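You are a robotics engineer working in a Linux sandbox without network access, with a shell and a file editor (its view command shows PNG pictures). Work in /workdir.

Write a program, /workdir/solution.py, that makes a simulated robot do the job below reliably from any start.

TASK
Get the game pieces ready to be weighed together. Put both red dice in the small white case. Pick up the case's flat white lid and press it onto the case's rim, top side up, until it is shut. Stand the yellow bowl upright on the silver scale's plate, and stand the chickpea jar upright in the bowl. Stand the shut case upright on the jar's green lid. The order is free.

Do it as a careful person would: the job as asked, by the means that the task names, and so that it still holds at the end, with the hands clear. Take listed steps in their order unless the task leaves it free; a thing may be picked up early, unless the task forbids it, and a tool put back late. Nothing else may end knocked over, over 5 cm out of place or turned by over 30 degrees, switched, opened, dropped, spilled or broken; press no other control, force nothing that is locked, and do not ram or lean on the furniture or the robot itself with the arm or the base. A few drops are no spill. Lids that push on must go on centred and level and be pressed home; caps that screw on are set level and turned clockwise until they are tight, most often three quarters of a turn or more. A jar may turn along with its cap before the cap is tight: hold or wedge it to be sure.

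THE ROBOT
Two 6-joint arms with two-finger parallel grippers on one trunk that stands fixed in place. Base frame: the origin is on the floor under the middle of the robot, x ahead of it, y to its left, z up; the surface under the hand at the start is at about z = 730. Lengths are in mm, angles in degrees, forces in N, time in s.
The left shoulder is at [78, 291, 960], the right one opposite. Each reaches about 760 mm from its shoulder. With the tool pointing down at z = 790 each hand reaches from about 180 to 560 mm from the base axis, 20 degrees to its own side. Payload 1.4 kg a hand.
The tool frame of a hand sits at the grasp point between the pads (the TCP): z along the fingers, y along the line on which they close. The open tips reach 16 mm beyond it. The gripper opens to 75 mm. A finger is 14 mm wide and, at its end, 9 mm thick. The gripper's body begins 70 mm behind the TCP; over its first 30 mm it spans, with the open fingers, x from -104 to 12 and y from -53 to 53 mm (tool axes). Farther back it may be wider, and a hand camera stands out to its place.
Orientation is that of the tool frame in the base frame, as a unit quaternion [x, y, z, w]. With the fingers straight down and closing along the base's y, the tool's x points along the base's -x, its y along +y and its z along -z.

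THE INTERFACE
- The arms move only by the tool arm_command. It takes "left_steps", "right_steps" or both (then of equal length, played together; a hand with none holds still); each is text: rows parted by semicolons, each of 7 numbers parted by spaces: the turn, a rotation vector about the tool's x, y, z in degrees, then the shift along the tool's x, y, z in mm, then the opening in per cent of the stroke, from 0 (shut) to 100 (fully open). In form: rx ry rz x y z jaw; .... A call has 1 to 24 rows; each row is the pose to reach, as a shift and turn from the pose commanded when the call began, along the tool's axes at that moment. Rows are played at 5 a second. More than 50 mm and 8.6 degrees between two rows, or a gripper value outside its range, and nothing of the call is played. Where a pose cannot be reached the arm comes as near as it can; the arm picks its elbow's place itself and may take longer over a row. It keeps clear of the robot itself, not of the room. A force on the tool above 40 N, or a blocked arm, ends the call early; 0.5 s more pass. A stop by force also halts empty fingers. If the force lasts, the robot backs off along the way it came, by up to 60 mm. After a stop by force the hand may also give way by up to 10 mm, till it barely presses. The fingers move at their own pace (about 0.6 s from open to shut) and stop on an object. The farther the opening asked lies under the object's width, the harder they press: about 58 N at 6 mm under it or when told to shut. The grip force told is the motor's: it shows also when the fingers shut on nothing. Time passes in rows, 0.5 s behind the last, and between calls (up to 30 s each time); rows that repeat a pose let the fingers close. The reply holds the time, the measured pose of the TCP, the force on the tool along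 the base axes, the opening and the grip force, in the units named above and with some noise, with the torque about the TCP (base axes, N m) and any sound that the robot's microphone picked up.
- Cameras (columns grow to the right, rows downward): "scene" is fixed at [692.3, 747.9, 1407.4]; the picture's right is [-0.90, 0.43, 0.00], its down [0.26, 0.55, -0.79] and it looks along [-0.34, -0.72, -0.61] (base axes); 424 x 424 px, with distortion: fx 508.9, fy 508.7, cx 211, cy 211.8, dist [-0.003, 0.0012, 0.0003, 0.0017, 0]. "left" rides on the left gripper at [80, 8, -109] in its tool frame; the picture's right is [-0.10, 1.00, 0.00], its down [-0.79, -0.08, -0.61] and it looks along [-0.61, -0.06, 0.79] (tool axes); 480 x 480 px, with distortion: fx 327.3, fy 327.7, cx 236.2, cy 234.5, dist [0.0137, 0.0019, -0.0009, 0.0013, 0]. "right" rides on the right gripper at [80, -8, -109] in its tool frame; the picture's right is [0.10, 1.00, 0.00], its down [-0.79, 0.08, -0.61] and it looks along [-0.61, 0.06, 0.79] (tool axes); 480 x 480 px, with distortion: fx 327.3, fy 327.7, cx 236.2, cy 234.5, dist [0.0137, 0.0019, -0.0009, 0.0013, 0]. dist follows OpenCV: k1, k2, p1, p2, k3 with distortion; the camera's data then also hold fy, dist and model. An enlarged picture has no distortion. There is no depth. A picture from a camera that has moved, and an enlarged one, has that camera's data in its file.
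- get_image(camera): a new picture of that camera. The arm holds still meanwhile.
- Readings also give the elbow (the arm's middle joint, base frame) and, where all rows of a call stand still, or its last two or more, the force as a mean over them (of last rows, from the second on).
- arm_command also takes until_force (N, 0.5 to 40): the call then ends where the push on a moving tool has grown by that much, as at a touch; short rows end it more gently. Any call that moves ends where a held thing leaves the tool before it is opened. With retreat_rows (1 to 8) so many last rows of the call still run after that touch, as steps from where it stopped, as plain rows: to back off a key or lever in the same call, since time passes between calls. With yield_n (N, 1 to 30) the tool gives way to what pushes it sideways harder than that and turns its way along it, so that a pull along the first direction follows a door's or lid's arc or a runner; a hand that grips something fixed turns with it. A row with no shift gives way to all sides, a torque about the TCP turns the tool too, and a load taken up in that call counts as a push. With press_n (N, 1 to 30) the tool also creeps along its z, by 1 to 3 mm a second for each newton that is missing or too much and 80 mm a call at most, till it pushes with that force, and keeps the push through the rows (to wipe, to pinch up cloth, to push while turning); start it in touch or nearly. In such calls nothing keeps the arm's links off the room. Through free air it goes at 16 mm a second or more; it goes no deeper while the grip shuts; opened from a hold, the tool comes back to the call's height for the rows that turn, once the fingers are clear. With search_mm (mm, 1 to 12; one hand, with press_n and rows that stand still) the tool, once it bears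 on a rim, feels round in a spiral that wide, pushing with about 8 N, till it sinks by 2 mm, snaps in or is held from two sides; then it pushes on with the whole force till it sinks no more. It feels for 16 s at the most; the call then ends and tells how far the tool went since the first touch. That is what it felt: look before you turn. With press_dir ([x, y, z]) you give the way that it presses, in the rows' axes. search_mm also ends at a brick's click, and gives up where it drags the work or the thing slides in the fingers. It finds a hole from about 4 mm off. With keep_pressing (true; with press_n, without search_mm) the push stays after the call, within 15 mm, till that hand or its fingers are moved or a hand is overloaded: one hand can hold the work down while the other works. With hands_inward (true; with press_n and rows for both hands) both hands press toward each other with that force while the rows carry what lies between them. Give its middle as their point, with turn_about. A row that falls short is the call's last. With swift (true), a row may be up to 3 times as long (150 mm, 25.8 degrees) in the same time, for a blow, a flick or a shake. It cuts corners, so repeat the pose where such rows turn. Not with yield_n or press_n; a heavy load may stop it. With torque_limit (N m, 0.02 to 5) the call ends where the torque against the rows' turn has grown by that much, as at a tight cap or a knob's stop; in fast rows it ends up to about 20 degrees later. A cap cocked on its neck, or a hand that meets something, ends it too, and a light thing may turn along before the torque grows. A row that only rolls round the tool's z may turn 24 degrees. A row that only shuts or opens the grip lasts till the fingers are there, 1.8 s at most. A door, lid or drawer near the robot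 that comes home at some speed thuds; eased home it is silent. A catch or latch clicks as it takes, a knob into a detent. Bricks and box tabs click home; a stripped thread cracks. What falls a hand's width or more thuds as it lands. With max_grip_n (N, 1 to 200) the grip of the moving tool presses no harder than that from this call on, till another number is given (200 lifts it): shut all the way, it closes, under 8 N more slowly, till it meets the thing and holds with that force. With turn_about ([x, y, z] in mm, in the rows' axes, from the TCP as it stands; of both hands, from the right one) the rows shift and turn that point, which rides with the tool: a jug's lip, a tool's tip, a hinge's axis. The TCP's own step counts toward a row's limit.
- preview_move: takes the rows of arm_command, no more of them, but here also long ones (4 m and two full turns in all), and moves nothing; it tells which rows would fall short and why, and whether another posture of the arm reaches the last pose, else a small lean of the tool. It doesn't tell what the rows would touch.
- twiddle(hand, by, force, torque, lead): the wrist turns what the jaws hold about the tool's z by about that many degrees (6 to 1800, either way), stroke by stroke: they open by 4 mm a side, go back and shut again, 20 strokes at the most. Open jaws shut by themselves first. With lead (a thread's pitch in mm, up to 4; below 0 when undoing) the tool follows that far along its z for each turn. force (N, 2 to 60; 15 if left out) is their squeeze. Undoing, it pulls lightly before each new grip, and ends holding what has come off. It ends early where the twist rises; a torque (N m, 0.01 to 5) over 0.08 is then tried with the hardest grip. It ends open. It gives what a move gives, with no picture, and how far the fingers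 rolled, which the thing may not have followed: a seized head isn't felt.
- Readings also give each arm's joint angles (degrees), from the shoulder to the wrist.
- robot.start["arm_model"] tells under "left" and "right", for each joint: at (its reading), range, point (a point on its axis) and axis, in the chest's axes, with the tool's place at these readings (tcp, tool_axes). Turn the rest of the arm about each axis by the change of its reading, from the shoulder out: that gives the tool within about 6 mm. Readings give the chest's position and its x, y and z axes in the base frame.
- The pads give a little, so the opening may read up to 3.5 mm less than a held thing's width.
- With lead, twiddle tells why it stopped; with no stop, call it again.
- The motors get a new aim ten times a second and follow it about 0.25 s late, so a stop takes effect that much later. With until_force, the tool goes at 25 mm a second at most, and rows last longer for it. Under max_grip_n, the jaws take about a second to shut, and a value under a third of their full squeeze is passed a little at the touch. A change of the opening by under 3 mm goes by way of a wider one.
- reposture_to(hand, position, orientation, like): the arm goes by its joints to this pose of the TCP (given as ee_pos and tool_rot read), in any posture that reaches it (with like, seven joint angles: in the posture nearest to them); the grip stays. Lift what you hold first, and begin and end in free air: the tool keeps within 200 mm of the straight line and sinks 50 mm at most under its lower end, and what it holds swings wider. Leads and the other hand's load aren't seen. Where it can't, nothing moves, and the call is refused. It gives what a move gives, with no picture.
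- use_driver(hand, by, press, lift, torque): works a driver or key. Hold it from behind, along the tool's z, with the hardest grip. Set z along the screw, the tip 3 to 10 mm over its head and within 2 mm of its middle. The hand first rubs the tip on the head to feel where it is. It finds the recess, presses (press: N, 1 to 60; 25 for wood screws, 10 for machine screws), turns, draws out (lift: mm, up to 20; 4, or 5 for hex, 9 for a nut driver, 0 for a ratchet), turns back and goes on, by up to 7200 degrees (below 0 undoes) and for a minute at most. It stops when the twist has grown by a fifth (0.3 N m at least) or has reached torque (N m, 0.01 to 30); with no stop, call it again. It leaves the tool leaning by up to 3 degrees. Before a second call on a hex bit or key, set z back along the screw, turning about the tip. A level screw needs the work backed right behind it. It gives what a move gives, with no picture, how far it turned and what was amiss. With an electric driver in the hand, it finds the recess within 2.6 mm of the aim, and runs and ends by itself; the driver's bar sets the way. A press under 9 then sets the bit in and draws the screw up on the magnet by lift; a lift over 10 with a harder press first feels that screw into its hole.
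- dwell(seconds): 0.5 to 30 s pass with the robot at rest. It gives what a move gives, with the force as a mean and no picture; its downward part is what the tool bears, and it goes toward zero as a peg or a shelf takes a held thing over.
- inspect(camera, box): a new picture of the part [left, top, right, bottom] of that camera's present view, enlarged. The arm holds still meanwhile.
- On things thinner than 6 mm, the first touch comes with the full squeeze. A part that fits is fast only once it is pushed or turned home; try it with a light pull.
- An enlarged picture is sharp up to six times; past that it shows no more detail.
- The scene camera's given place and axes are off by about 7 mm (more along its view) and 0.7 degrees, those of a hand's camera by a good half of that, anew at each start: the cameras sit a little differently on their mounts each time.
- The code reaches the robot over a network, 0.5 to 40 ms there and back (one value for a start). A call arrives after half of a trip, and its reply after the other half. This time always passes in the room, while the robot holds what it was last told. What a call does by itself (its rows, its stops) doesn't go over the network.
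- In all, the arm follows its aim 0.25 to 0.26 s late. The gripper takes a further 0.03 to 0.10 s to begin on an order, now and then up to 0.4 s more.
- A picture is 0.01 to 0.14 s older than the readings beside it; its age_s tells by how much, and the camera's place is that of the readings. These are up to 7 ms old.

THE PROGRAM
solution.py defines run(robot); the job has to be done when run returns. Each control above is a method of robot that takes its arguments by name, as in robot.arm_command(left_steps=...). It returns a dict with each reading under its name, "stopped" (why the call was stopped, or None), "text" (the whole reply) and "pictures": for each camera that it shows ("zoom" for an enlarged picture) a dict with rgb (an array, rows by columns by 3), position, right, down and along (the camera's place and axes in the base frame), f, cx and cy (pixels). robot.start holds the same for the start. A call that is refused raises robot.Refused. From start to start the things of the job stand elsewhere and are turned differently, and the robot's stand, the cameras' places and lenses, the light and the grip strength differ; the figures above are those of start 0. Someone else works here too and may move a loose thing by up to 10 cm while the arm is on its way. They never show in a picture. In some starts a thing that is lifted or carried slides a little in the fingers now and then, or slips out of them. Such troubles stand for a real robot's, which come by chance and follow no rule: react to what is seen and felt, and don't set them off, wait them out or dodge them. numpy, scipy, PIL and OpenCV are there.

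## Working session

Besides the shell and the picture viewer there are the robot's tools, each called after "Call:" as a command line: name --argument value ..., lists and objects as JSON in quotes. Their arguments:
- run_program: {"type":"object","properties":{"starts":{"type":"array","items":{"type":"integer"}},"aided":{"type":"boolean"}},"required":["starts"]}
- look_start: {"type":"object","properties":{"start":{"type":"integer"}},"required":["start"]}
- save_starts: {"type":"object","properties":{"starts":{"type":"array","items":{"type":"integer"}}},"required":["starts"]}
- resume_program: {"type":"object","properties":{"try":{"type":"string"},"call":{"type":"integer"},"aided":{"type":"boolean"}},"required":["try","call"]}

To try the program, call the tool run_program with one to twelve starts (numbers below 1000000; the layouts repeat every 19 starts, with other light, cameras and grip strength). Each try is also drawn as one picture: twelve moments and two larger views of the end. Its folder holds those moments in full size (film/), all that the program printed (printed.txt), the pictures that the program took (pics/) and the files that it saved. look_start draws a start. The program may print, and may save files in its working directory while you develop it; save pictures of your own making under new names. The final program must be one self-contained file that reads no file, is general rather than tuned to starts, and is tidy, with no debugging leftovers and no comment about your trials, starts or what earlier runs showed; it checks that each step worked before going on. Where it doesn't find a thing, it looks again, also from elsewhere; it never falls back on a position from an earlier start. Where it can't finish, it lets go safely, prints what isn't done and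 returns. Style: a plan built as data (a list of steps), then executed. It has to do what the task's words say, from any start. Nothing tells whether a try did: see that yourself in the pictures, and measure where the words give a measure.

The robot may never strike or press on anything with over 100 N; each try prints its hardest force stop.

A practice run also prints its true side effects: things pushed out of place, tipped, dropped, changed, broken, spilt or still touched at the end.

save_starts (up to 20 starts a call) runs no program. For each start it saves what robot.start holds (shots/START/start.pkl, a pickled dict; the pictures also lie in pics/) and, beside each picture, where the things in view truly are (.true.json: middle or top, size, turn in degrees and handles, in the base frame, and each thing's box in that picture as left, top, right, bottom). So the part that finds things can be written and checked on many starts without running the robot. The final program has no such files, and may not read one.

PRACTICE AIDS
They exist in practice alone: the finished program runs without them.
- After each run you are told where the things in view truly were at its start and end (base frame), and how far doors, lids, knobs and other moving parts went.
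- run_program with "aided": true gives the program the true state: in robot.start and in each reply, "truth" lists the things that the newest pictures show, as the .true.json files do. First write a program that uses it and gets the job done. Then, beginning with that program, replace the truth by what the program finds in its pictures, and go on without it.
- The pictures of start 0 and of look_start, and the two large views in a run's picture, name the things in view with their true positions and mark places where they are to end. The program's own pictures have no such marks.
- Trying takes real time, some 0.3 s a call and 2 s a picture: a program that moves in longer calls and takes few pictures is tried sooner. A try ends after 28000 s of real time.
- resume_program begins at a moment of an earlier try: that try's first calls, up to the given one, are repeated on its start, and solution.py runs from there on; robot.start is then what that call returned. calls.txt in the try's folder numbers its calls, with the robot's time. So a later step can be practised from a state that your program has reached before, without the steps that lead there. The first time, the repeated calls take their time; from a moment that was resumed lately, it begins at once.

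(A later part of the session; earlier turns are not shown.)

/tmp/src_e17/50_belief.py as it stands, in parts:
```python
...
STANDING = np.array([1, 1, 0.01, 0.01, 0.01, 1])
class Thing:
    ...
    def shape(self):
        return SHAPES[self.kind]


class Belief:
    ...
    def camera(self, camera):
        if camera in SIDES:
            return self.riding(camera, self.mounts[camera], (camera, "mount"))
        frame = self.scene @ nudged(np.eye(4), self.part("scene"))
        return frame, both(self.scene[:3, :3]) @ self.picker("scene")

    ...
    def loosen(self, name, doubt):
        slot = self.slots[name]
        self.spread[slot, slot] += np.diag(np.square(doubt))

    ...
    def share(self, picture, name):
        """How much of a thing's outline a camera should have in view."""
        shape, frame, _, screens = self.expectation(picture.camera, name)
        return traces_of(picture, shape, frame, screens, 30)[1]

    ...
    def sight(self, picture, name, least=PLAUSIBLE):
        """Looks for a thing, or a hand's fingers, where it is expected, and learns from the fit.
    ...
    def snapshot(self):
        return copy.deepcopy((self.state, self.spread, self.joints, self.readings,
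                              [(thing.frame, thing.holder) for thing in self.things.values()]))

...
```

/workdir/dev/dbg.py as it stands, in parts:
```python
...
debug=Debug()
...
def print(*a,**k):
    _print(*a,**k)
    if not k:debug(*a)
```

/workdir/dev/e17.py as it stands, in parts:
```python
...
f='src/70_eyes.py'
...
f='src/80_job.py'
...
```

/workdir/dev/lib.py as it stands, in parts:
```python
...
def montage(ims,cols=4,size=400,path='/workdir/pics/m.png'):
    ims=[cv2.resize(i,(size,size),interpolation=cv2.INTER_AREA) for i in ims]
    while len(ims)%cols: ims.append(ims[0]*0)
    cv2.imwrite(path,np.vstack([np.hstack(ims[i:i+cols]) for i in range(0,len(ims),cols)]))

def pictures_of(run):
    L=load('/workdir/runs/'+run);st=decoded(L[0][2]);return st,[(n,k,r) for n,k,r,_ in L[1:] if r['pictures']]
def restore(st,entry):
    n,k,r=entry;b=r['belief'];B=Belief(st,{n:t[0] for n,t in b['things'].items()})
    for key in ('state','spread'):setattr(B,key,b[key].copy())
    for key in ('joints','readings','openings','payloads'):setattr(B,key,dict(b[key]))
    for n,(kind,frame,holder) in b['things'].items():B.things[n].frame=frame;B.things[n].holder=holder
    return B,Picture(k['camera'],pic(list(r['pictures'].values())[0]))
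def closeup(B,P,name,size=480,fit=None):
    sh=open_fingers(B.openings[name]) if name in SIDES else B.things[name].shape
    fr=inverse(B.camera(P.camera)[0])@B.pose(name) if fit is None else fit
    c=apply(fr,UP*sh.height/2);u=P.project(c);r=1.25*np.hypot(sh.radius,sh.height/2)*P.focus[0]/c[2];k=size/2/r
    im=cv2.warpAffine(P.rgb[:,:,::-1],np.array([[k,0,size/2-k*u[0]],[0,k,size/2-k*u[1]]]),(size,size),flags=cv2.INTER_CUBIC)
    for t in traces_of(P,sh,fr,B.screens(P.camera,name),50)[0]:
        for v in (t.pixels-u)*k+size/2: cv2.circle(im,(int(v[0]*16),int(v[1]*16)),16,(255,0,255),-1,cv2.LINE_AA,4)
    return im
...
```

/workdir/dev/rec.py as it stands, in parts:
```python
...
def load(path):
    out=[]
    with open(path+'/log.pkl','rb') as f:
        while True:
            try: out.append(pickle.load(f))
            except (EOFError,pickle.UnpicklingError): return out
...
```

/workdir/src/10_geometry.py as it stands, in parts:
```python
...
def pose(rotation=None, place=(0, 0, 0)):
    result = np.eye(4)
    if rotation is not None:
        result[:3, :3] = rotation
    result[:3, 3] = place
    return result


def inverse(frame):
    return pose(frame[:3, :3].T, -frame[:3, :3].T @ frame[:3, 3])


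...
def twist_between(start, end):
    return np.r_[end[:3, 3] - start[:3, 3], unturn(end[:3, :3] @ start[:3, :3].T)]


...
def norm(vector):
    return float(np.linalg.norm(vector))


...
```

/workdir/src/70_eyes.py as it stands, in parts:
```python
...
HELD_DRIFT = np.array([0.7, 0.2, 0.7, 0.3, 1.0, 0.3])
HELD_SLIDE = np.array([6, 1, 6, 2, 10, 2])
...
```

```bash
cd /workdir; sed -n 56,128p src/80_job.py; ls runs | tail -30; head -c 5000 runs/035_start78/debug.txt
```

```text
            else:
                self.park(arm)
        yield self.eyes.picture("scene")
        for arm in sorted(self.arms.values(), key=lambda arm: arm is carrier):
            if arm is carrier:
                self.put_away()
            sign = SIDES[arm.side]
            for reach, bearing, azimuth, pitch in OUTLOOKS:
                self.working = self.working if carrier else arm
                place = arm.framed(np.r_[reach, bearing * sign, CLEAR_HEIGHT, 0, 0, 0, 0])[:3, 3]
                arm.travel(tool_pose(place, azimuth * sign, pitch))
                yield self.eyes.picture(arm.side)
            self.park(arm)

    def survey(self):
        """Finds all the things, and ties the hands' cameras to them."""
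        self.find(THINGS, itertools.chain([self.eyes.views["scene"]], self.outlooks()))
        for side in SIDES:
            self.eyes.look(side)

    def review(self):
        """Checks the things against a new picture of the scene, and finds again any that has moved or is lost."""
        belief, picture = self.belief, self.eyes.picture("scene")
        self.ground += [belief.pose(name)[:2, 3] for name in belief.standing() if name not in self.eyes.hunches]
        for name, verdict in self.eyes.study(picture, belief.known()).items():
            if verdict == 0 and not belief.things[name].holder and not self.eyes.look("scene", name).get(name):
                saved = belief.snapshot()
                belief.forget(name)
                if not self.discover(name, picture):
                    belief.restore(saved)
        debug.stale()
        self.find([name for name in THINGS if name not in self.unfound])

    def discover(self, name, picture):
        if not (self.eyes.recall(name, picture)
                or any(self.eyes.search(name, picture, height) for height in {TABLE, self.heights[name]})):
            return False
        thing, place = self.belief.things[name], self.belief.pose(name)[:3, 3]
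        if thing.last is not None and norm(place - thing.last[:3, 3]) < 5:
            thing.plausible = max(0.85 * thing.plausible, 0.3)          # it was there, but hard to see
        self.heights[name] = place[2] if tilt(self.belief.pose(name)) < 3 else TABLE
        self.unfound.discard(name)
        debug("found", name, picture.camera, self.belief.pose(name)[:3, 3], "HUNCH" * (name in self.eyes.hunches))
        return True

    def wanted(self, names):
        return [name for name in names if name and name not in self.packed
                and (name not in self.belief.known() or name in self.eyes.hunches)]

    def find(self, names, outlooks=None):
        """Searches for those of the things whose place is not known, or only a hunch."""
        for picture in (outlooks or self.outlooks()) if self.wanted(names) else ():
            self.eyes.cross_check(picture)
            for name in self.wanted(names):
                self.discover(name, picture)
            if not self.wanted(names):
                return
        self.eyes.hunches.clear()
        self.unfound.update(self.wanted(names))
        if self.wanted(names):
            raise Missing("can't find the " + " and the ".join(self.wanted(names)))

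    def lose(self, name):
        self.belief.forget(name)
        raise Trouble(f"the {name} is not where it was")

    def glance(self, name, *others):
        """The working hand's verdict on a thing; where that is in doubt, the scene camera has a say."""
        verdict = self.eyes.look(self.working.side, name, *others)[name]
        second = None if verdict else self.eyes.look("scene", name, *others).get(name)
        return verdict if second is None else second

    # ---- choosing an arm and a grip
033_start156
033_start158
033_start159
033_start160
033_start161
033_start162
034_start163
034_start164
034_start165
034_start166
034_start167
034_start168
034_start169
034_start170
034_start171
034_start172
034_start173
034_start174
035_start127
035_start135
035_start136
035_start137
035_start148
035_start158
035_start167
035_start170
035_start174
035_start78
035_start82
035_start83
   #-1 s 
   #0 s search bowl+0.86/1.0/4
found bowl scene [ 438.5 -363.8  730. ] 
   #1 s search jar+0.81/1.0/1
found jar scene [452.7 136.9 730. ] 
   #2 s search scale+0.86/1.0/1 search scale-0.48/1.0/-1
found scale scene [ 546.1 -133.9  730. ] 
   #3 s search case+0.89/1.0/4
found case scene [313.9 -56.3 730. ] 
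   #4 s search lid-0.28/1.0/-1
   #5 s search lid-0.27/1.0/-1
   #6 s search die 1+0.92/1.0/5 search die 1+0.93/1.0/0 search die 1+0.90/1.0/7 search die 1-0.41/1.0/-1
found die 1 scene [269.3  53.5 730. ] 
   #7 s search die 2+0.69/1.0/5 search die 2-0.27/1.0/-1 search die 2+0.71/1.0/6 search die 2+0.69/1.0/2
found die 2 scene [ 366.1 -120.5  730. ] 
   #8 s bowl+0.79/1.0/5 jar+0.91/1.0/2 case+1.00/1.0/4 scale+0.85/1.0/0
   #9 s search lid-0.33/1.0/-1
   #10 l jar+0.84/0.7/4 case+0.80/1.0/4 die 1+0.70/1.0/3 die 2+0.67/1.0/2 scale+0.78/0.4/4
   #11 l search lid+0.78/1.0/0
found lid left [421.1  22.4 730. ] HUNCH
   #12 r bowl+0.65/0.8/5 case+0.86/1.0/8 lid+0.89/1.0/13 die 2+0.77/1.0/2 scale+0.88/0.9/6
   #13 l jar+0.84/0.6/4 case+0.80/1.0/4 lid+0.75/1.0/0 die 1+0.87/1.0/3 die 2+0.67/1.0/1 scale+0.75/0.4/3
   #14 r bowl+0.60/0.9/1 case+0.75/1.0/1 lid+0.90/1.0/3 die 2+0.77/1.0/1 scale+0.88/0.9/3
   #15 s bowl+0.85/1.0/3 jar+0.92/1.0/1 case+1.00/1.0/3 lid+0.66/0.6/1 scale+0.91/1.0/0
press the lid onto the case
pick lid right [487.4  41.2 748.8  93.4  -0.   14.   -0. ]
   #16 r case+0.83/0.4/7 lid+0.82/1.0/5
   #17 r lid-0.15/1.0/-1 (again)-0.45/1.0/-1
   #18 r lid-0.35/1.0/-1
   #19 r lid-0.44/1.0/-1 (again)-0.57/1.0/-1
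  trouble: the lid is not where it was
   #20 s bowl+0.91/0.7/2 jar+0.90/1.0/1 scale+0.94/0.9/0
   #21 r case+0.68/0.7/17 die 1+0.95/0.7/4
   #22 r lid+0.50/1.0/3
found lid right [424.4  26.1 730. ] 
press the lid onto the case
pick lid left [452.5 -36.9 748.3  -8.8   0.   22.    0. ]
   #23 l lid+0.91/1.0/4 die 2+0.78/1.0/4 scale+0.70/0.6/6
   #24 l lid+0.79/1.0/1
   #25 l lid+0.64/1.0/1 die 2+0.83/0.6/0
   #26 l lid+0.70/1.0/0
  at grasp [ 1.7 -1.8 -1.  -0.3 -0.4  0.1] [ 1.6 -1.7  4.3]
   TRUTH lid [426, 30, 735] yaw -135 tilt 0 err [-2.2 -4.  -0. ]
   bear 0 0.0 [ 1.6 -1.7  4.3] []
   touch 1.5
  width 57.4
   #27 l lid+0.61/1.0/0 die 2+0.85/1.0/1
   #28 l lid+0.65/1.0/0
   TRUTH lid [427, 31, 769] yaw -135 tilt 0 err [-3.1 -4.2  0.1]
   #29 s lid+0.56/0.3/3
   #30 l lid+0.66/1.0/0
   #31 l lid+0.63/1.0/0
   TRUTH lid [463, 5, 754] yaw -134 tilt 2 err [-2.8 -3.6 -2.3]
   lower 7 [-0.4  0.4  1.8 -0.   0.1  0. ] [ 1.3 -0.5  1.5]
   bear 1 0.0 [-0.9  0.3  3.8] []
   TRUTH lid [463, 3, 735] yaw -134 tilt 1 err [-2.5 -3.4 -1.8]
   TRUTH lid [463, 3, 735] yaw -134 tilt 0 err [-1.8 -3.3  0. ]
  trouble: the lid needed another grip
   #32 s bowl+0.70/0.6/1 jar+0.90/1.0/1 case+0.94/0.6/3 lid+0.59/1.0/2 scale+0.84/0.8/1
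press the lid onto the case
pick lid right [492.8  36.5 748.8   9.1   0.   14.    0. ]
   #33 r lid+0.84/1.0/2 scale+0.88/0.5/3
   #34 r lid+0.77/1.0/1
   #35 r lid+0.43/1.0/0 scale+0.78/0.3/5
   #36 r lid+0.52/1.0/0
  at grasp [ 5.5  4.2 -3.2  1.1 -1.6  0.1] [-4.9 -3.4  4.6]
   TRUTH lid [463, 3, 735] yaw -134 tilt 0 err [-3.8 -7.4 -0. ]
   bear 0 0.0 [-4.9 -3.4  4.6] []
   touch 2.6
  width 40.0
   #37 r lid+0.49/0.9/5 scale+0.88/0.4/1
   #38 r lid+0.63/0.9/2
   TRUTH lid [462, 2, 766] yaw -134 tilt 0 err [-5.7 -8.2  0.1]
   #39 r jar+0.90/0.4/5 case+0.85/1.0/5 lid-0.37/0.9/-1 die 1+0.97/1.0/2 die 2+0.81/1.0/3 scale+0.80/0.6/1
   #40 r case+0.80/1.0/2 lid-0.38/0.9/-1 (again)-0.38/0.9/-1
   #41 r case+0.75/0.6/4 lid+0.45/0.9/0 die 1+0.90/1.0/2 die 2+0.75/1.0/1 scale+0.78/0.4/1
   #42 r case+0.68/0.6/1 lid+0.51/0.9/0
   #43 s case+0.66/0.7/5 lid+0.48/0.4/8
   #44 r case+0.79/0.5/7 lid+0.47/0.9/2 die 1+0.78/1.0/1 die 2+0.76/1.0/1 scale+0.69/0.4/2
   #45 r case+0.76/0.5/2 lid+0.55/0.9/0
   TRUTH case [324, -57, 765] yaw 17 tilt 0 err [-4.8 -5.2  0.3] | lid [329, -57, 815] yaw -162 tilt 8 err [-10.9  -5.6   2.5]
   lower 7 [-0.5 -0.5 -2.5 -0.3  0.1 -0.1] [-2.3 -2.2  4.3]
   bear 6 0.5 [-2.  -1.3 14.4] []
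   TRUTH lid [330, -54, 802] yaw -162 tilt 8 err [-9.7 -7.3  2. ] | case [324, -56, 765] yaw 17 tilt 0 err [-4.8 -6.2  0.3]
   rocked 0.5 [0. 0. 0.] pivot 9.5
   #46 r case+0.78/0.6/1 lid+0.44/0.9/1 die 1+0.84/1.0/2 die 2+0.73/1.0/1 scale+0.77/0.4/1
   #47 r case+0.71/0.6/2 lid+0.48/0.9/0
   #48 s case+0.67/0.7/5 lid+0.45/0.4/2
   #49 r case+0.77/0.6/1 lid+0.49/0.9/0 die 1+0.89/1.0/1 die 2+0.71/1.0/1 scale+0.75/0.4/1
   #50 r case+0.77/0.6/1 lid+0.50/0.9/0
   TRUTH case [324, -57, 765] yaw 18 tilt 0 err [-4.9 -5.1  0.3] | lid [329, -55, 815] yaw -161 tilt 7 err [-9.1 -6.6  2.1]
   lower 8 [-0.4 -0.3 -2.2 -0.1  0.2  0.2] [-2.7 -1.6  4.2]
   bear 5 0.8 [ 1.5  0.1 15. ] []
   TRUTH lid [329, -55, 802] yaw -161 tilt 8 err [-9.3 -6.   1.5] | case [324, -57, 765] yaw 18 tilt 0 err [-4.9 -5.1  0.3]
   rocked 0.7 [-0.   0.2  0. ] pivot 8.9
   #51 r case+0.75/0.6/1 lid+0.43/0.9/0 die 1+0.81/1.0/1 die 2+0.73/1.0/1 scale+0.77/0.4/1
   #52 r case+0.70/0.6/1 lid+0.47/0.9/0
   #53 s case+0.65
```

```bash
cd /workdir; cat src/60_arm.py; cat dev/rec.py
```

```text
# ---------------------------------------------------------------- moving an arm

FULL_OPENING = 75.0
SLANT = tool_pose([0, 0, 0], 0, 60)[:3, :3]
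CLEAR_HEIGHT, SHOULDER_RADIUS = 1000.0, 105.0
RAISED_CHANGES = sorted(itertools.product([30, 60, *range(0, -200, -15)], [0, 10, 20, 30, 45]),
                        key=lambda change: abs(change[0]) + 8 * change[1])
SOUNDS = ("snap", "pop")          # the lid going on, and coming off
BEARING = 4.0            # N upward on the tool that friction alone does not give


class Trouble(Exception):
    """A move, a grip or a look did not go as planned."""


class Blocked(Trouble):
    """A step can't be done as things stand now."""


class Missing(Blocked):
    """A thing is to be seen from nowhere."""


class Room:
    """The table, the robot's beam and the things as obstacles for one hand and what it holds."""

    def __init__(self, belief, opening, load=None, skip=()):
        self.points, self.margins = hand_skin(opening)
        if load is not None:
            shape, frame = load
            carried = apply(frame, np.vstack([edge.points[::3] for edge in shape.edges]))
            self.points = np.vstack([self.points, carried])
            self.margins = np.r_[self.margins, np.zeros(len(carried))]
        self.things = [(inverse(belief.pose(name)), thing.shape) for name, thing in belief.things.items()
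                       if thing.frame is not None and not thing.holder and name not in skip]

    def clearance(self, points, margins):
        """How far some points keep from the things, beyond their margins."""
        least, margins = np.inf, np.broadcast_to(margins, len(points))
        for view, shape in self.things:
            local = apply(view, points)
            near = (np.hypot(local[:, 0], local[:, 1]) < shape.radius + 45) & (local[:, 2] < shape.height + 45)
            if near.any():
                for planes in shape.hulls:
                    outside = (local[near] @ planes[:, :3].T + planes[:, 3]).max(1)
                    least = min(least, (outside - margins[near]).min())
        return least

    def gap(self, hand, slack=0.0):
        """The least gap left at this pose of the hand; the table's and the beam's count for `slack` more."""
        points = apply(hand, self.points)
        return min((points[:, 2] - TABLE - self.margins).min() + slack, beam_gap(points) + slack,
                   self.clearance(points, self.margins))


class Arm:
    """Brings one tool to true poses. `aim` is the pose last commanded, in the motors' own terms."""

    def __init__(self, robot, belief, side):
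        self.robot, self.belief, self.side, self.chain = robot, belief, side, belief.chains[side]
        self.aim, self.opening, self.force = belief.readings[side], FULL_OPENING, np.zeros(3)
        self.load, self.heard = None, []

    def pose(self):
        return self.belief.pose(self.side)

    def width(self):
        return self.belief.openings[self.side]

    def holds(self, width):
        return abs(self.width() - width) < 5 and self.width() > 1.0

    def room(self, skip=()):
        load = None
        if self.load:
            load = self.belief.things[self.load].shape, inverse(self.pose()) @ self.belief.pose(self.load)
        return Room(self.belief, self.width(), load, skip)

    def polar(self, frame):
        """A pose as reach, bearing, height, yaw off the bearing, and lean."""
        offset = frame[:3, 3] - self.chain.points[0]
        bearing, yaw = heading(offset), heading(frame[:3, 1]) - 90
        lean = unturn(turn(-UP * yaw) @ frame[:3, :3] @ SLANT.T)
        return np.r_[np.hypot(*offset[:2]), bearing, frame[2, 3], wrapped(yaw - bearing), lean]

    def framed(self, polar):
        reach, bearing, height, yaw = polar[:4]
        place = self.chain.points[0] + turn(UP * bearing) @ [reach, 0, 0]
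        return pose(turn(UP * (bearing + yaw)) @ turn(polar[4:]) @ SLANT, [place[0], place[1], height])

    def leant(self, frame, angle):
        """The pose made less steep in the plane of the arm."""
        return nudged(frame, np.r_[0, 0, 0, turn(UP * heading(frame[:3, 3] - self.chain.points[0])) @ [0, -angle, 0]])

    def allows(self, joints, bend):
        """Whether the robot takes these angles with the elbow bent by so many degrees, and other margins alike."""
        if joints is None or not bend < joints[2] < 160 or self.chain.room(joints) < bend / 4:
            return False
        outline = apply(self.chain.pose(joints), HAND_OUTLINE)
        shoulder_gap = np.linalg.norm(outline - self.chain.points[0], axis=1).min() - SHOULDER_RADIUS
        return min(beam_gap(outline) - BEAM_MARGIN, shoulder_gap) > bend / 4

    def reaches(self, frame, bend=28):
        """Whether the tool gets to a true pose."""
        joints = self.chain.solve(shifted(frame, -self.belief.footings[self.side][:3] @ self.belief.state))
        return joints is not None and self.allows(joints - self.belief.part((self.side, "offset")), bend)

    def eased(self, aim):
        """An aim made just so much less steep as the wrist's range and a safely bent elbow demand.

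        Near a straight elbow the joints' friction reads as a large force on the tool.
        """
        for angle in np.r_[np.arange(0, 4, 0.25), np.arange(4, 30, 0.75)]:
            joints = self.chain.solve(self.leant(aim, angle))
            if joints is not None and joints[2] > max(32 - 2 * angle, 24) and joints[3] < self.chain.range[3, 1] - 1:
                return self.leant(aim, angle)
        return aim

    def awkwardness(self, frame):
        reach, _, _, yaw = self.polar(frame)[:4]
        return (yaw / 22) ** 2 + (max(0, reach - 420) / 40) ** 2 / 2 + (max(0, 260 - reach) / 30) ** 2

    def can_place(self, frame, rise, room, bend):
        above = shifted(frame, UP * rise * bend / 36)
        return self.reaches(frame, bend) and self.reaches(above, bend) and room.gap(frame, 10) > 5

    def between(self, start, end, step):
        """Poses from one to another that swing round the shoulder and keep a carried thing level."""
        first, last = self.polar(start), self.polar(end)
        change = last - first
        length = norm([change[0], np.radians(change[1]) * max(first[0], last[0]), change[2]])
        angle = abs(change[1] + change[3]) + norm(change[4:])
        count = int(max(length / step, angle / min(7.5, step / 4))) + 1
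        return [self.framed(first + change * k / count) for k in range(1, count + 1)]

    def play(self, aims):
        way = [self.aim]
        for aim in aims:
            last, twist = way[-1], twist_between(way[-1], self.eased(aim))
            count = int(norm(twist[3:]) / 8) + 1
            way += [nudged(last, twist * k / count) for k in range(1, count + 1)]
        for first in range(1, len(way), 24):
            part = way[first:first + 24]
            steps = [inverse(self.aim) @ aim for aim in part]
            rows = [(*unturn(step[:3, :3]), *step[:3, 3], 100 * self.opening / FULL_OPENING) for step in steps]
            text = ";".join(" ".join(f"{value:.2f}" for value in row) for row in rows)
            reply = self.robot.arm_command(**{self.side + "_steps": text})
            self.belief.read(reply)
            self.aim, self.force = part[-1], np.array(reply[self.side + "_ft_force"])
            sounds = [sound for sound in SOUNDS if sound in str(reply.get("heard"))]
            self.heard += sounds
            debug.heard(reply)
            short = re.search(r"out of reach\D*(\d+)", reply["text"])
            if reply["stopped"]:
                self.aim = self.belief.readings[self.side]
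                raise Trouble(reply["stopped"])
            if short:
                self.aim = way[first + int(short[1]) - 2]          # the row before stays in command
                raise Trouble("a pose is out of reach")
            if "pop" in sounds:
                raise Trouble("the lid popped off")

    def nudge(self, twist, step=8, rests=1):
        count = int(max(norm(twist[:3]) / step, norm(twist[3:]) / min(7.5, step / 2))) + 1
        aims = [nudged(self.aim, twist * k / count) for k in range(1, count + 1)]
        self.play(aims + aims[-1:] * rests)

    def miss(self, goal):
        """The twist by which the reading has to change for the tool to be at a true pose."""
        return twist_between(self.belief.readings[self.side], self.belief.reading_for(self.side, goal))

    def borne(self, gap):
        """Whether something bears the tool; far above where it should, that takes a clearer force."""
        return self.force[2] > BEARING * (2 if gap > 8 else 1)

    def settle(self, goal, tolerance, step=8):
        """Corrects the aim until the tool rests within some mm of a pose; tells whether it does."""
        gain = 1.0
        for _ in range(9):
            miss = self.miss(goal)
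            if norm(miss[:3] * [1, 1, 0.7]) < tolerance and norm(miss[3:]) < 0.4 + 0.4 * tolerance:
                return True
            if miss[2] < 0 and self.borne(-miss[2]):
                return False
            self.nudge(miss * gain, step)
            gain = 0.8
        return False

    def grip(self, opening):
        rows = 2 + int(abs(opening - self.width()) / 25)
        self.opening = opening
        self.play([self.aim] * rows)

    def free(self, corners, room, lane):
        """Whether a way through true poses keeps 20 mm clear; for a lane at each end, nearly as clear as that end."""
        ends = [(end[:3, 3], room.gap(end) - 3) for end in (self.pose(), corners[-1])]
        stops = [self.belief.readings[self.side]] + [self.belief.reading_for(self.side, corner) for corner in corners]
        for start, end in zip(stops, stops[1:]):
            for aim in map(self.eased, self.between(start, end, 25)):
                joints = self.chain.solve(aim, stretch=True)
                frame = self.belief.hand_at(self.side, aim, joints)[0]
                wanted = min(20, *(gap + max(0, norm(frame[:3, 3] - place) - lane) / 5 for place, gap in ends))
                if room.gap(frame) < wanted or norm((aim - stops[0])[:3, 3]) > 30 and not self.allows(joints, 3):
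                    return False
        return True

    def route(self, goal, room):
        """Corner poses of a free way to a pose: straight there, or else over the obstacles and round the beam."""
        start = self.pose()
        heights = [None, *np.arange(max(start[2, 3], goal[2, 3]), 1130, 25)]
        for lane, wide, height in itertools.product((0, 90), (False, True), heights):
            first, last = ([self.off_beam(end)] if wide else [] for end in (start, goal))
            over = [] if height is None else [self.raised(end, height) for end in first + last or (start, goal)]
            corners = first + over + last + [goal]
            if self.free(corners, room, lane):
                return corners
        raise Blocked("there is no free way")

    def off_beam(self, frame):
        """The pose moved ahead so far that the hand can rise past the beam."""
        column = np.vstack([apply(frame, HAND_OUTLINE) + UP * height for height in (0, 40, 80)])
        ahead = next((ahead for ahead in range(0, 80, 10) if beam_gap(column + [ahead, 0, 0]) > 35), 80)
        return shifted(frame, [ahead, 0, 0])

    def raised(self, frame, height):
        """The pose at another height, drawn in, put out or less steep as far as the arm demands."""
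        polar = self.polar(frame)
        polar[2] = height
        for reach, angle in RAISED_CHANGES:
            result = self.leant(self.framed(polar + reach * np.eye(7)[0]), angle)
            if self.reaches(result, 32):
                return result
        return self.framed(polar)

    def follow(self, corners):
        """Passes through true poses in free air, keeping the lead that makes up for a load's weight."""
        lead = twist_between(self.belief.readings[self.side], self.aim) * (self.belief.payloads[self.side] > 0.1)
        aims = [self.aim]
        for corner in corners:
            aim = nudged(self.belief.reading_for(self.side, corner), lead)
            aims += self.between(aims[-1], aim, 28 if self.load else 45)
        self.play(aims[1:] + aims[-1:] * 2)

    def travel(self, goal):
        self.follow(self.route(goal, self.room()))

    def lower(self, goal):
        """Creeps down to a pose, correcting sideways, until it is there or something stops it."""
        gaps = [-self.miss(goal)[2]]
        while gaps[-1] > 0.7 and not self.borne(gaps[-1]) and len(gaps) < 25:
            if len(gaps) > 3 and gaps[-1] < 8 and gaps[-4] - gaps[-1] < 1.2:
                break
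            step = 0.6 * self.miss(goal)
            step[2] = -np.clip(0.4 * gaps[-1], 2.5, 10)
            self.nudge(step, 4)
            gaps.append(-self.miss(goal)[2])
        debug("   lower", len(gaps), self.miss(goal), self.force)

    def bear(self, force, sound=None):
        """Presses straight down, harder and harder, until a sound is heard or a force is reached; tells if it is."""
        start = self.belief.readings[self.side][2, 3]
        for _ in range(int(force / 2) + 6):
            if self.force[2] > force or sound in self.heard or self.belief.readings[self.side][2, 3] < start - 12:
                break
            aimed, lead = self.chain.solve(self.aim, True), self.chain.give(self.belief.joints[self.side], -2 * UP)
            self.nudge(twist_between(self.chain.pose(aimed), self.chain.pose(aimed + lead)), 5)
        debug("   bear", _, round(start - self.belief.readings[self.side][2, 3], 1), self.force, self.heard)
        return self.force[2] > force

    def relax(self):
        """Aims at the pose that the tool has, so that it springs nowhere when the fingers move."""
        self.nudge(twist_between(self.aim, self.belief.readings[self.side]), 10, 2)

    def lift_off(self):
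        """Raises the fingertips just clear of what they touch."""
        self.relax()
        level = self.belief.readings[self.side]
        for _ in range(10):
            miss = twist_between(self.belief.readings[self.side], level)
            if miss[2] < -0.7:
                return
            self.nudge(np.r_[0.6 * miss[:2], 2.5, 0.6 * miss[3:]])

    def rise(self):
        """Goes straight up over all that stands on the table."""
        start = self.off_beam(self.pose())
        if start[2, 3] < CLEAR_HEIGHT - 20:
            self.follow([start] + [self.raised(start, z) for z in np.linspace(start[2, 3], CLEAR_HEIGHT, 4)[1:]])
import time, pickle, cv2, numpy as np
class Rec:
    """Development wrapper that logs every call."""
    def __init__(s,robot):
        s._r=robot; s.start=robot.start; s.Refused=robot.Refused; s.f=open('log.pkl','wb'); s.note=None; s.count=0; s.t0=time.time()
        s._dump('start',{},robot.start)
    def _dump(s,name,k,r):
        r=dict(r); r['pictures']={c:{**p,'rgb':cv2.imencode('.png',p['rgb'])[1]} for c,p in r.get('pictures',{}).items()}
        B=getattr(s,'belief',None)
        if B is not None and r['pictures']:
            r['belief']=dict(state=B.state,spread=B.spread.astype('f8'),joints=B.joints,readings=B.readings,openings=B.openings,payloads=B.payloads,things={n:(t.kind,t.frame,t.holder) for n,t in B.things.items()})
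        pickle.dump((name,k,r,s.note),s.f); s.f.flush()
    def __getattr__(s,name):
        if name=='belief':return None
        def call(**k):
            if time.time()-s.t0>2400:raise SystemError('dev time limit')
            r=getattr(s._r,name)(**k); s.count+=bool(r['pictures']); s._dump(name,k,r); return r
        return call
def load(path):
    out=[]
    with open(path+'/log.pkl','rb') as f:
        while True:
            try: out.append(pickle.load(f))
            except (EOFError,pickle.UnpicklingError): return out
def pic(p):
    return {**p,'rgb':cv2.imdecode(p['rgb'],1)}
```

```bash
cd /workdir/dev; cat > t_lf.py <<'E'
from lib import *
run=sys.argv[1];st,P=pictures_of(run);ims=[]
for j in map(int,sys.argv[2].split(',')):
    B,p=restore(st,P[j]);n=sys.argv[3] if len(sys.argv)>3 else 'lid'
    B.loosen(n, HELD_DRIFT if B.things[n].holder else 0.25 * STANDING)
    q=B.sight(p,n,0.3)
    im=closeup(B,p,n,500);cv2.putText(im,f"{j} {q}"[:9],(5,25),0,0.8,(0,0,255),2);ims.append(im)
montage(ims,size=500,cols=3)
E
python3 t_lf.py 035_start78 17,34,35,36,38,45
```

```text
(no output)
```

View /workdir/pics/m.png

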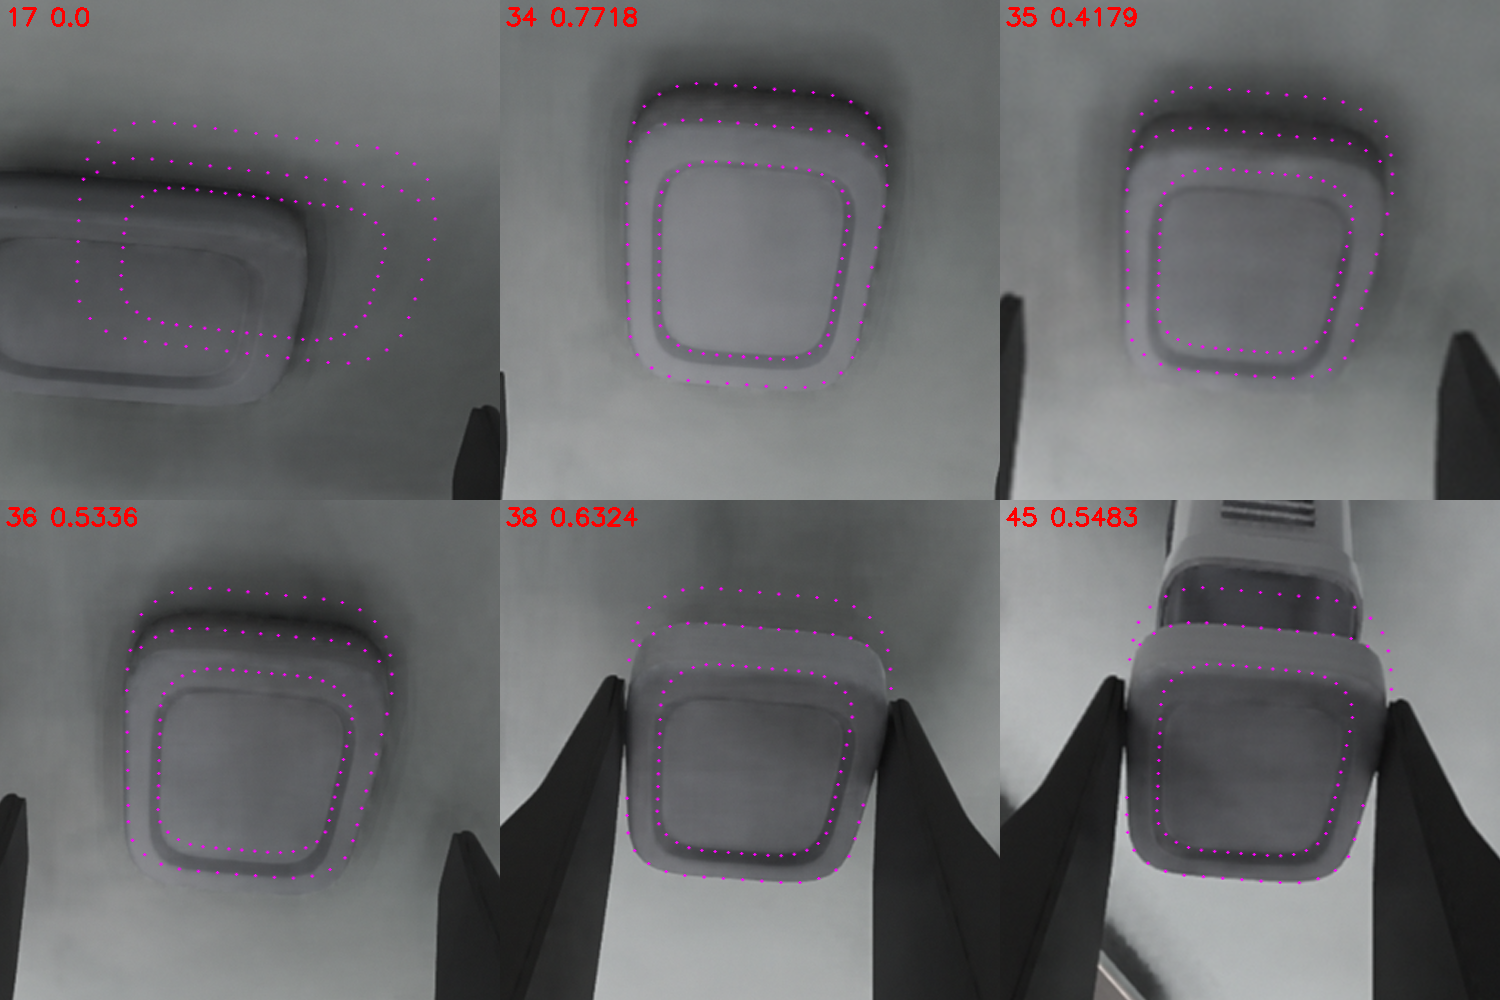

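```bash
cd /workdir/dev; cat > t_rd.py <<'E'
from lib import *
L=load('/workdir/runs/'+sys.argv[1]);a,b=int(sys.argv[2]),int(sys.argv[3]);side=sys.argv[4];j=-1
for n,k,r,_ in L[1:]:
    if r['pictures']:
        j+=1
        if a<=j<=b:
            p=list(r['pictures'].values())[0];print('  pic',j,n,k.get('camera'),r.get('time'),np.array(p['position']),p.get('age_s'),r.get(side+'_ee_pos'))
    elif a-1<=j<b and side+'_steps' in k: print(n,r['time'],k[side+'_steps'].count(';')+1,r[side+'_ee_pos'],r[side+'_ft_force'],r[side+'_joint angles'])
E
python3 t_rd.py 035_start78 16 19 right; echo; python3 t_rd.py 035_start78 33 38 right
```

```text
arm_command 57.2 2 [305.8, -247.6, 1000.6] [0.7, 0.3, 0.1] [10.0, 5.0, 0.0, 94.7, 80.3, 89.6, 10.0]
arm_command 62.6 23 [446.4, 6.1, 789.7] [6.8, 4.6, 1.0] [38.2, 69.4, 0.0, 38.7, 79.4, 74.6, -97.9]
  pic 16 get_image right None [533.4 -56.9 870.3] 0.103 None
  pic 17 inspect right None [531.8 -58.4 867.3] 0.101 None
arm_command 65.2 4 [433.7, 3.7, 767.2] [-3.8, -3.3, 1.4] [38.8, 68.8, 0.0, 45.1, 75.2, 74.4, -97.7]
arm_command 66.1 2 [431.4, 6.5, 761.3] [-3.1, -3.3, 1.3] [39.2, 70.0, 0.0, 44.2, 75.2, 74.3, -97.1]
  pic 18 get_image right None [521.3 -54.7 840.4] 0.078 None
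  pic 19 inspect right None [521.4 -54.7 840.4] 0.08 None

arm_command 141.4 2 [272.3, -416.5, 993.3] [0.5, -0.5, 0.0] [-28.4, -0.5, 0.0, 101.5, 75.1, 90.5, 0.2]
arm_command 145.3 16 [452.7, -23.7, 798.5] [-4.8, -3.1, 0.8] [35.2, 56.4, 0.0, 61.8, 52.5, 87.5, -10.9]
  pic 33 get_image right None [391.7 -99.6 892.4] 0.074 None
  pic 34 inspect right None [391.7 -99.6 892.4] 0.086 None
arm_command 147.6 4 [464.6, -15.8, 766.4] [-7.1, -3.9, 1.4] [35.2, 62.0, 0.0, 58.6, 49.2, 87.4, -11.5]
  pic 35 get_image right None [403.2 -93.1 858.6] 0.089 None
  pic 36 inspect right None [403.1 -92.9 858.7] 0.084 None
arm_command 149.4 2 [464.5, -15.3, 764.9] [0.5, 0.6, 1.3] [35.3, 62.1, 0.0, 58.8, 48.9, 87.3, -11.7]
arm_command 150.3 2 [462.7, -15.7, 763.7] [-1.5, -1.3, 1.1] [35.4, 62.2, 0.0, 58.8, 49.1, 87.4, -11.7]
arm_command 151.8 5 [460.5, -16.2, 745.5] [-7.1, -3.9, 3.8] [35.5, 65.8, 0.0, 56.2, 50.1, 87.4, -11.7]
arm_command 153.0 3 [461.0, -16.1, 745.6] [-4.9, -3.4, 4.6] [35.4, 66.3, 0.0, 55.2, 50.9, 87.4, -11.5]
arm_command 154.4 4 [460.8, -17.0, 745.7] [-0.7, -0.1, 0.5] [35.4, 66.2, 0.0, 55.2, 51.0, 87.5, -11.5]
arm_command 155.4 2 [460.7, -16.9, 745.7] [-1.2, -0.9, -0.4] [35.4, 66.2, 0.0, 55.2, 51.1, 87.5, -11.5]
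arm_command 156.3 2 [460.1, -17.6, 745.8] [-0.7, -0.8, 0.0] [35.4, 66.2, 0.0, 55.1, 51.4, 87.5, -11.5]
arm_command 157.2 2 [458.8, -18.9, 746.0] [-1.2, -1.1, -1.9] [35.4, 66.3, 0.0, 55.0, 51.8, 87.5, -11.5]
arm_command 158.2 2 [459.6, -17.6, 747.4] [4.2, 3.3, -1.7] [35.4, 65.9, 0.0, 55.5, 51.2, 87.5, -11.5]
arm_command 159.7 4 [459.9, -17.6, 747.8] [3.7, 2.1, -0.1] [35.3, 65.9, 0.0, 55.5, 51.2, 87.4, -11.4]
arm_command 161.5 6 [459.3, -17.9, 778.6] [0.1, -0.3, -1.9] [35.4, 63.3, 0.0, 53.2, 56.3, 87.4, -11.4]
  pic 37 get_image right None [401.9 -92.5 875.9] 0.104 None
  pic 38 inspect right None [401.9 -92.5 875.9] 0.082 None
```

```bash
cd /workdir; ls runs | cut -c1-3 | uniq -c | tr '\n' ' '; du -sh runs; df -h /workdir | tail -1; ls runs/03[0-5]*/log.pkl | wc -l; cat dev/t_lidstat.py | head -30; cat src/10_geometry.py | head -30
```

```text
      1 002       1 003       2 004      10 005       1 006       1 007       1 008       1 009       1 010       3 011       3 012       2 013       8 014      12 015       1 016       1 017      12 018      12 019      12 020      12 021      12 022       6 023       6 024      12 025       6 026      12 027       6 028       6 029       6 030      12 031      12 032      12 033      12 034      12 035 7.5G	runs
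/dev/vda        252G  9.7G   72G  12% /
66
import re,glob,numpy as np,sys
rows=[]
for f in sorted(glob.glob('/workdir/runs/02[0236-9]_*/debug.txt')+glob.glob('/workdir/runs/03*/debug.txt')):
    t=open(f).read()
    if 'press the lid' not in t:continue
    t=t[t.index('press the lid'):];t=t[:t.index('stand the')] if 'stand the' in t else t
    m=re.search(r'TRUTH case \[(.*?)\] yaw (\S+) tilt \S+ err \[(.*?)\] \| lid \[(.*?)\] yaw (\S+) tilt (\S+) err \[(.*?)\]',t)
    if not m:continue
    head=t[:m.start()];side,pol=re.findall(r'pick lid (\w+) \[(.*?)\]',head)[-1];w=float(re.findall(r'width (\S+)',head)[-1])
    c=np.array(eval('['+m[1]+']'));e=np.array(m[7].split(),float)-np.array(m[3].split(),float)
    az=np.radians(float(m[2])+(90 if w>50 else 0));d=np.array([np.cos(az),np.sin(az)]);d*=np.sign(d@(c[:2]-[60,300 if side=='left' else -300]))
    q=re.findall(r'lid[+-](\d\.\d+)',head)[-1]
    rows.append((w>50,f.split('/')[-2],60+float(pol.split()[5]),round(e[:2]@d,1),round(e[0]*-d[1]+e[1]*d[0],1),round(e[2],1),q,re.findall(r'rocked (\S+)',t)))
for r in sorted(rows):print(*r)
"""Put two dice in a case, shut it, and stack bowl, jar and case on a kitchen scale.

Lengths are in mm and angles in degrees; a pose is a 4 x 4 matrix in the base frame.
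"""
import copy
import functools
import itertools
import re
from collections import defaultdict, namedtuple

import cv2
import numpy as np
from scipy.spatial import ConvexHull
from scipy.spatial.transform import Rotation

# ---------------------------------------------------------------- geometry

UP = np.array([0.0, 0.0, 1.0])
SIDES = {"left": 1, "right": -1}
TABLE = 730.0


def pose(rotation=None, place=(0, 0, 0)):
    result = np.eye(4)
    if rotation is not None:
        result[:3, :3] = rotation
    result[:3, 3] = place
    return result
```

```bash
cd /workdir/dev; cat > mk_lid.py <<'E'
from lib import *
out=[]
for d in sorted(glob.glob('/workdir/runs/03[1-5]_*')):
    run=d.split('/')[-1]
    try: st,P=pictures_of(run)
    except Exception as e: print(run,e);continue
    st={**st,'pictures':{c:{**p,'rgb':np.zeros((p['rgb'].shape[0],1,3),np.uint8)} for c,p in st['pictures'].items()}}
    n0=len(out)
    for j,e in enumerate(P):
        n,k,r=e;b=r.get('belief')
        if n!='inspect' or k['camera']=='scene' or not b or b['things']['lid'][1] is None: continue
        B,p=restore(st,e)
        if norm((inverse(B.camera(p.camera)[0])@B.pose('lid'))[:3,3])<260 and B.share(p,'lid')>0.5: out.append((run,j,st,e))
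pickle.dump(out,open('/tmp/lidset.pkl','wb'));print(len(out))
E
time python3 mk_lid.py
```

```text
445
real	1m9.195s
user	0m42.172s
sys	0m2.790s
```

```bash
cd /workdir/dev; cat > t_lf2.py <<'E'
from lib import *
import multiprocessing as mp
S=pickle.load(open('/tmp/lidset.pkl','rb'))
def one(i):
    run,j,st,e=S[i];B,p=restore(st,e);held=B.things['lid'].holder
    B.loosen('lid',HELD_DRIFT if held else 0.25*STANDING);s=B.snapshot();res=[]
    def rel():return inverse(B.camera(p.camera)[0])@B.pose('lid')
    def go():
        q=B.sight(p,'lid',0.2);f=debug.last[0];res.append((f.quality if f else 0,f.clarity if f else 0,rel()));B.restore(s)
    go()
    B.loosen('lid',HELD_SLIDE if held else 7*STANDING);go()
    for dx in (-8,-4,4,8):
      for piv in ((-7,0,7) if held else (0,)):
        B.loosen('lid',HELD_SLIDE/2 if held else 3*STANDING)
        ax=B.pose(p.camera)[:3,0]*[1,1,0];ax/=norm(ax)
        B.state[B.slots['lid']]+=[dx,0,0,0,piv,0] if held else np.r_[ax*dx,0,0,0]
        go()
    return run,j,bool(held),res
with mp.Pool(2) as pool:R=pool.map(one,range(len(S)),4)
pickle.dump(R,open('/tmp/lidres.pkl','wb'))
E
cat > t_lf3.py <<'E'
from lib import *
R=pickle.load(open('/tmp/lidres.pkl','rb'))
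for held in (False,True):
    q=np.array([r[3][0][0] for r in R if r[2]==held]);print(held,len(q),np.percentile(q,[1,5,10,25,50,75,95]))
for run,j,held,res in R:
    k=int(np.argmax([r[0] for r in res]));d=twist_between(res[0][2],res[k][2]);dl=twist_between(res[1][2],res[k][2])
    if norm(d[:3])>2.0 or norm(d[3:])>3.5:print(run,j,'H' if held else 's',f"plain {res[0][0]:.2f}/{res[0][1]:.2f} loose {res[1][0]:.2f}/{res[1][1]:.2f} best[{k}] {res[k][0]:.2f}/{res[k][1]:.2f}",d.round(1),round(norm(dl[:3]),1),round(norm(dl[3:]),1))
E
export OMP_NUM_THREADS=1 OPENBLAS_NUM_THREADS=1; time python3 t_lf2.py; python3 t_lf3.py
```

```text
Still running in the background as job /tmp/bash_jobs.1000/fa54e2553242 (pid 7972).
```

```bash
top -bn1 | head -12; free -g | head -2
```

```text
top - 00:24:25 up  8:05,  0 users,  load average: 2.07, 1.83, 1.26
Tasks: 76 total, 3 running, 73 sleep, 0 d-sleep, 0 stopped, 0 zombie
%Cpu(s): 95.6 us,  4.4 sy,  0.0 ni,  0.0 id,  0.0 wa,  0.0 hi,  0.0 si,  0.0 st 
MiB Mem :   3987.3 total,   3139.9 free,    615.0 used,    474.1 buff/cache     
MiB Swap:      0.0 total,      0.0 free,      0.0 used.   3372.3 avail Mem 

  PID USER      PR  NI    VIRT    RES    SHR S  %CPU  %MEM     TIME+ COMMAND
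 7977 agent     20   0  562628 232768  20868 R  95.3   5.7   9:08.94 python3.13
 7978 agent     20   0  559928 230076  20876 R  95.3   5.6   9:08.87 python3.13
    1 root      10 -10   68300  13928  10052 S   0.0   0.3   4:19.83 process_a+
    2 root      20   0       0      0      0 S   0.0   0.0   0:00.00 kthreadd
    3 root      20   0       0      0      0 S   0.0   0.0   0:00.00 pool_work+
               total        used        free      shared  buff/cache   available
Mem:               3           0           3           0           0           3
```

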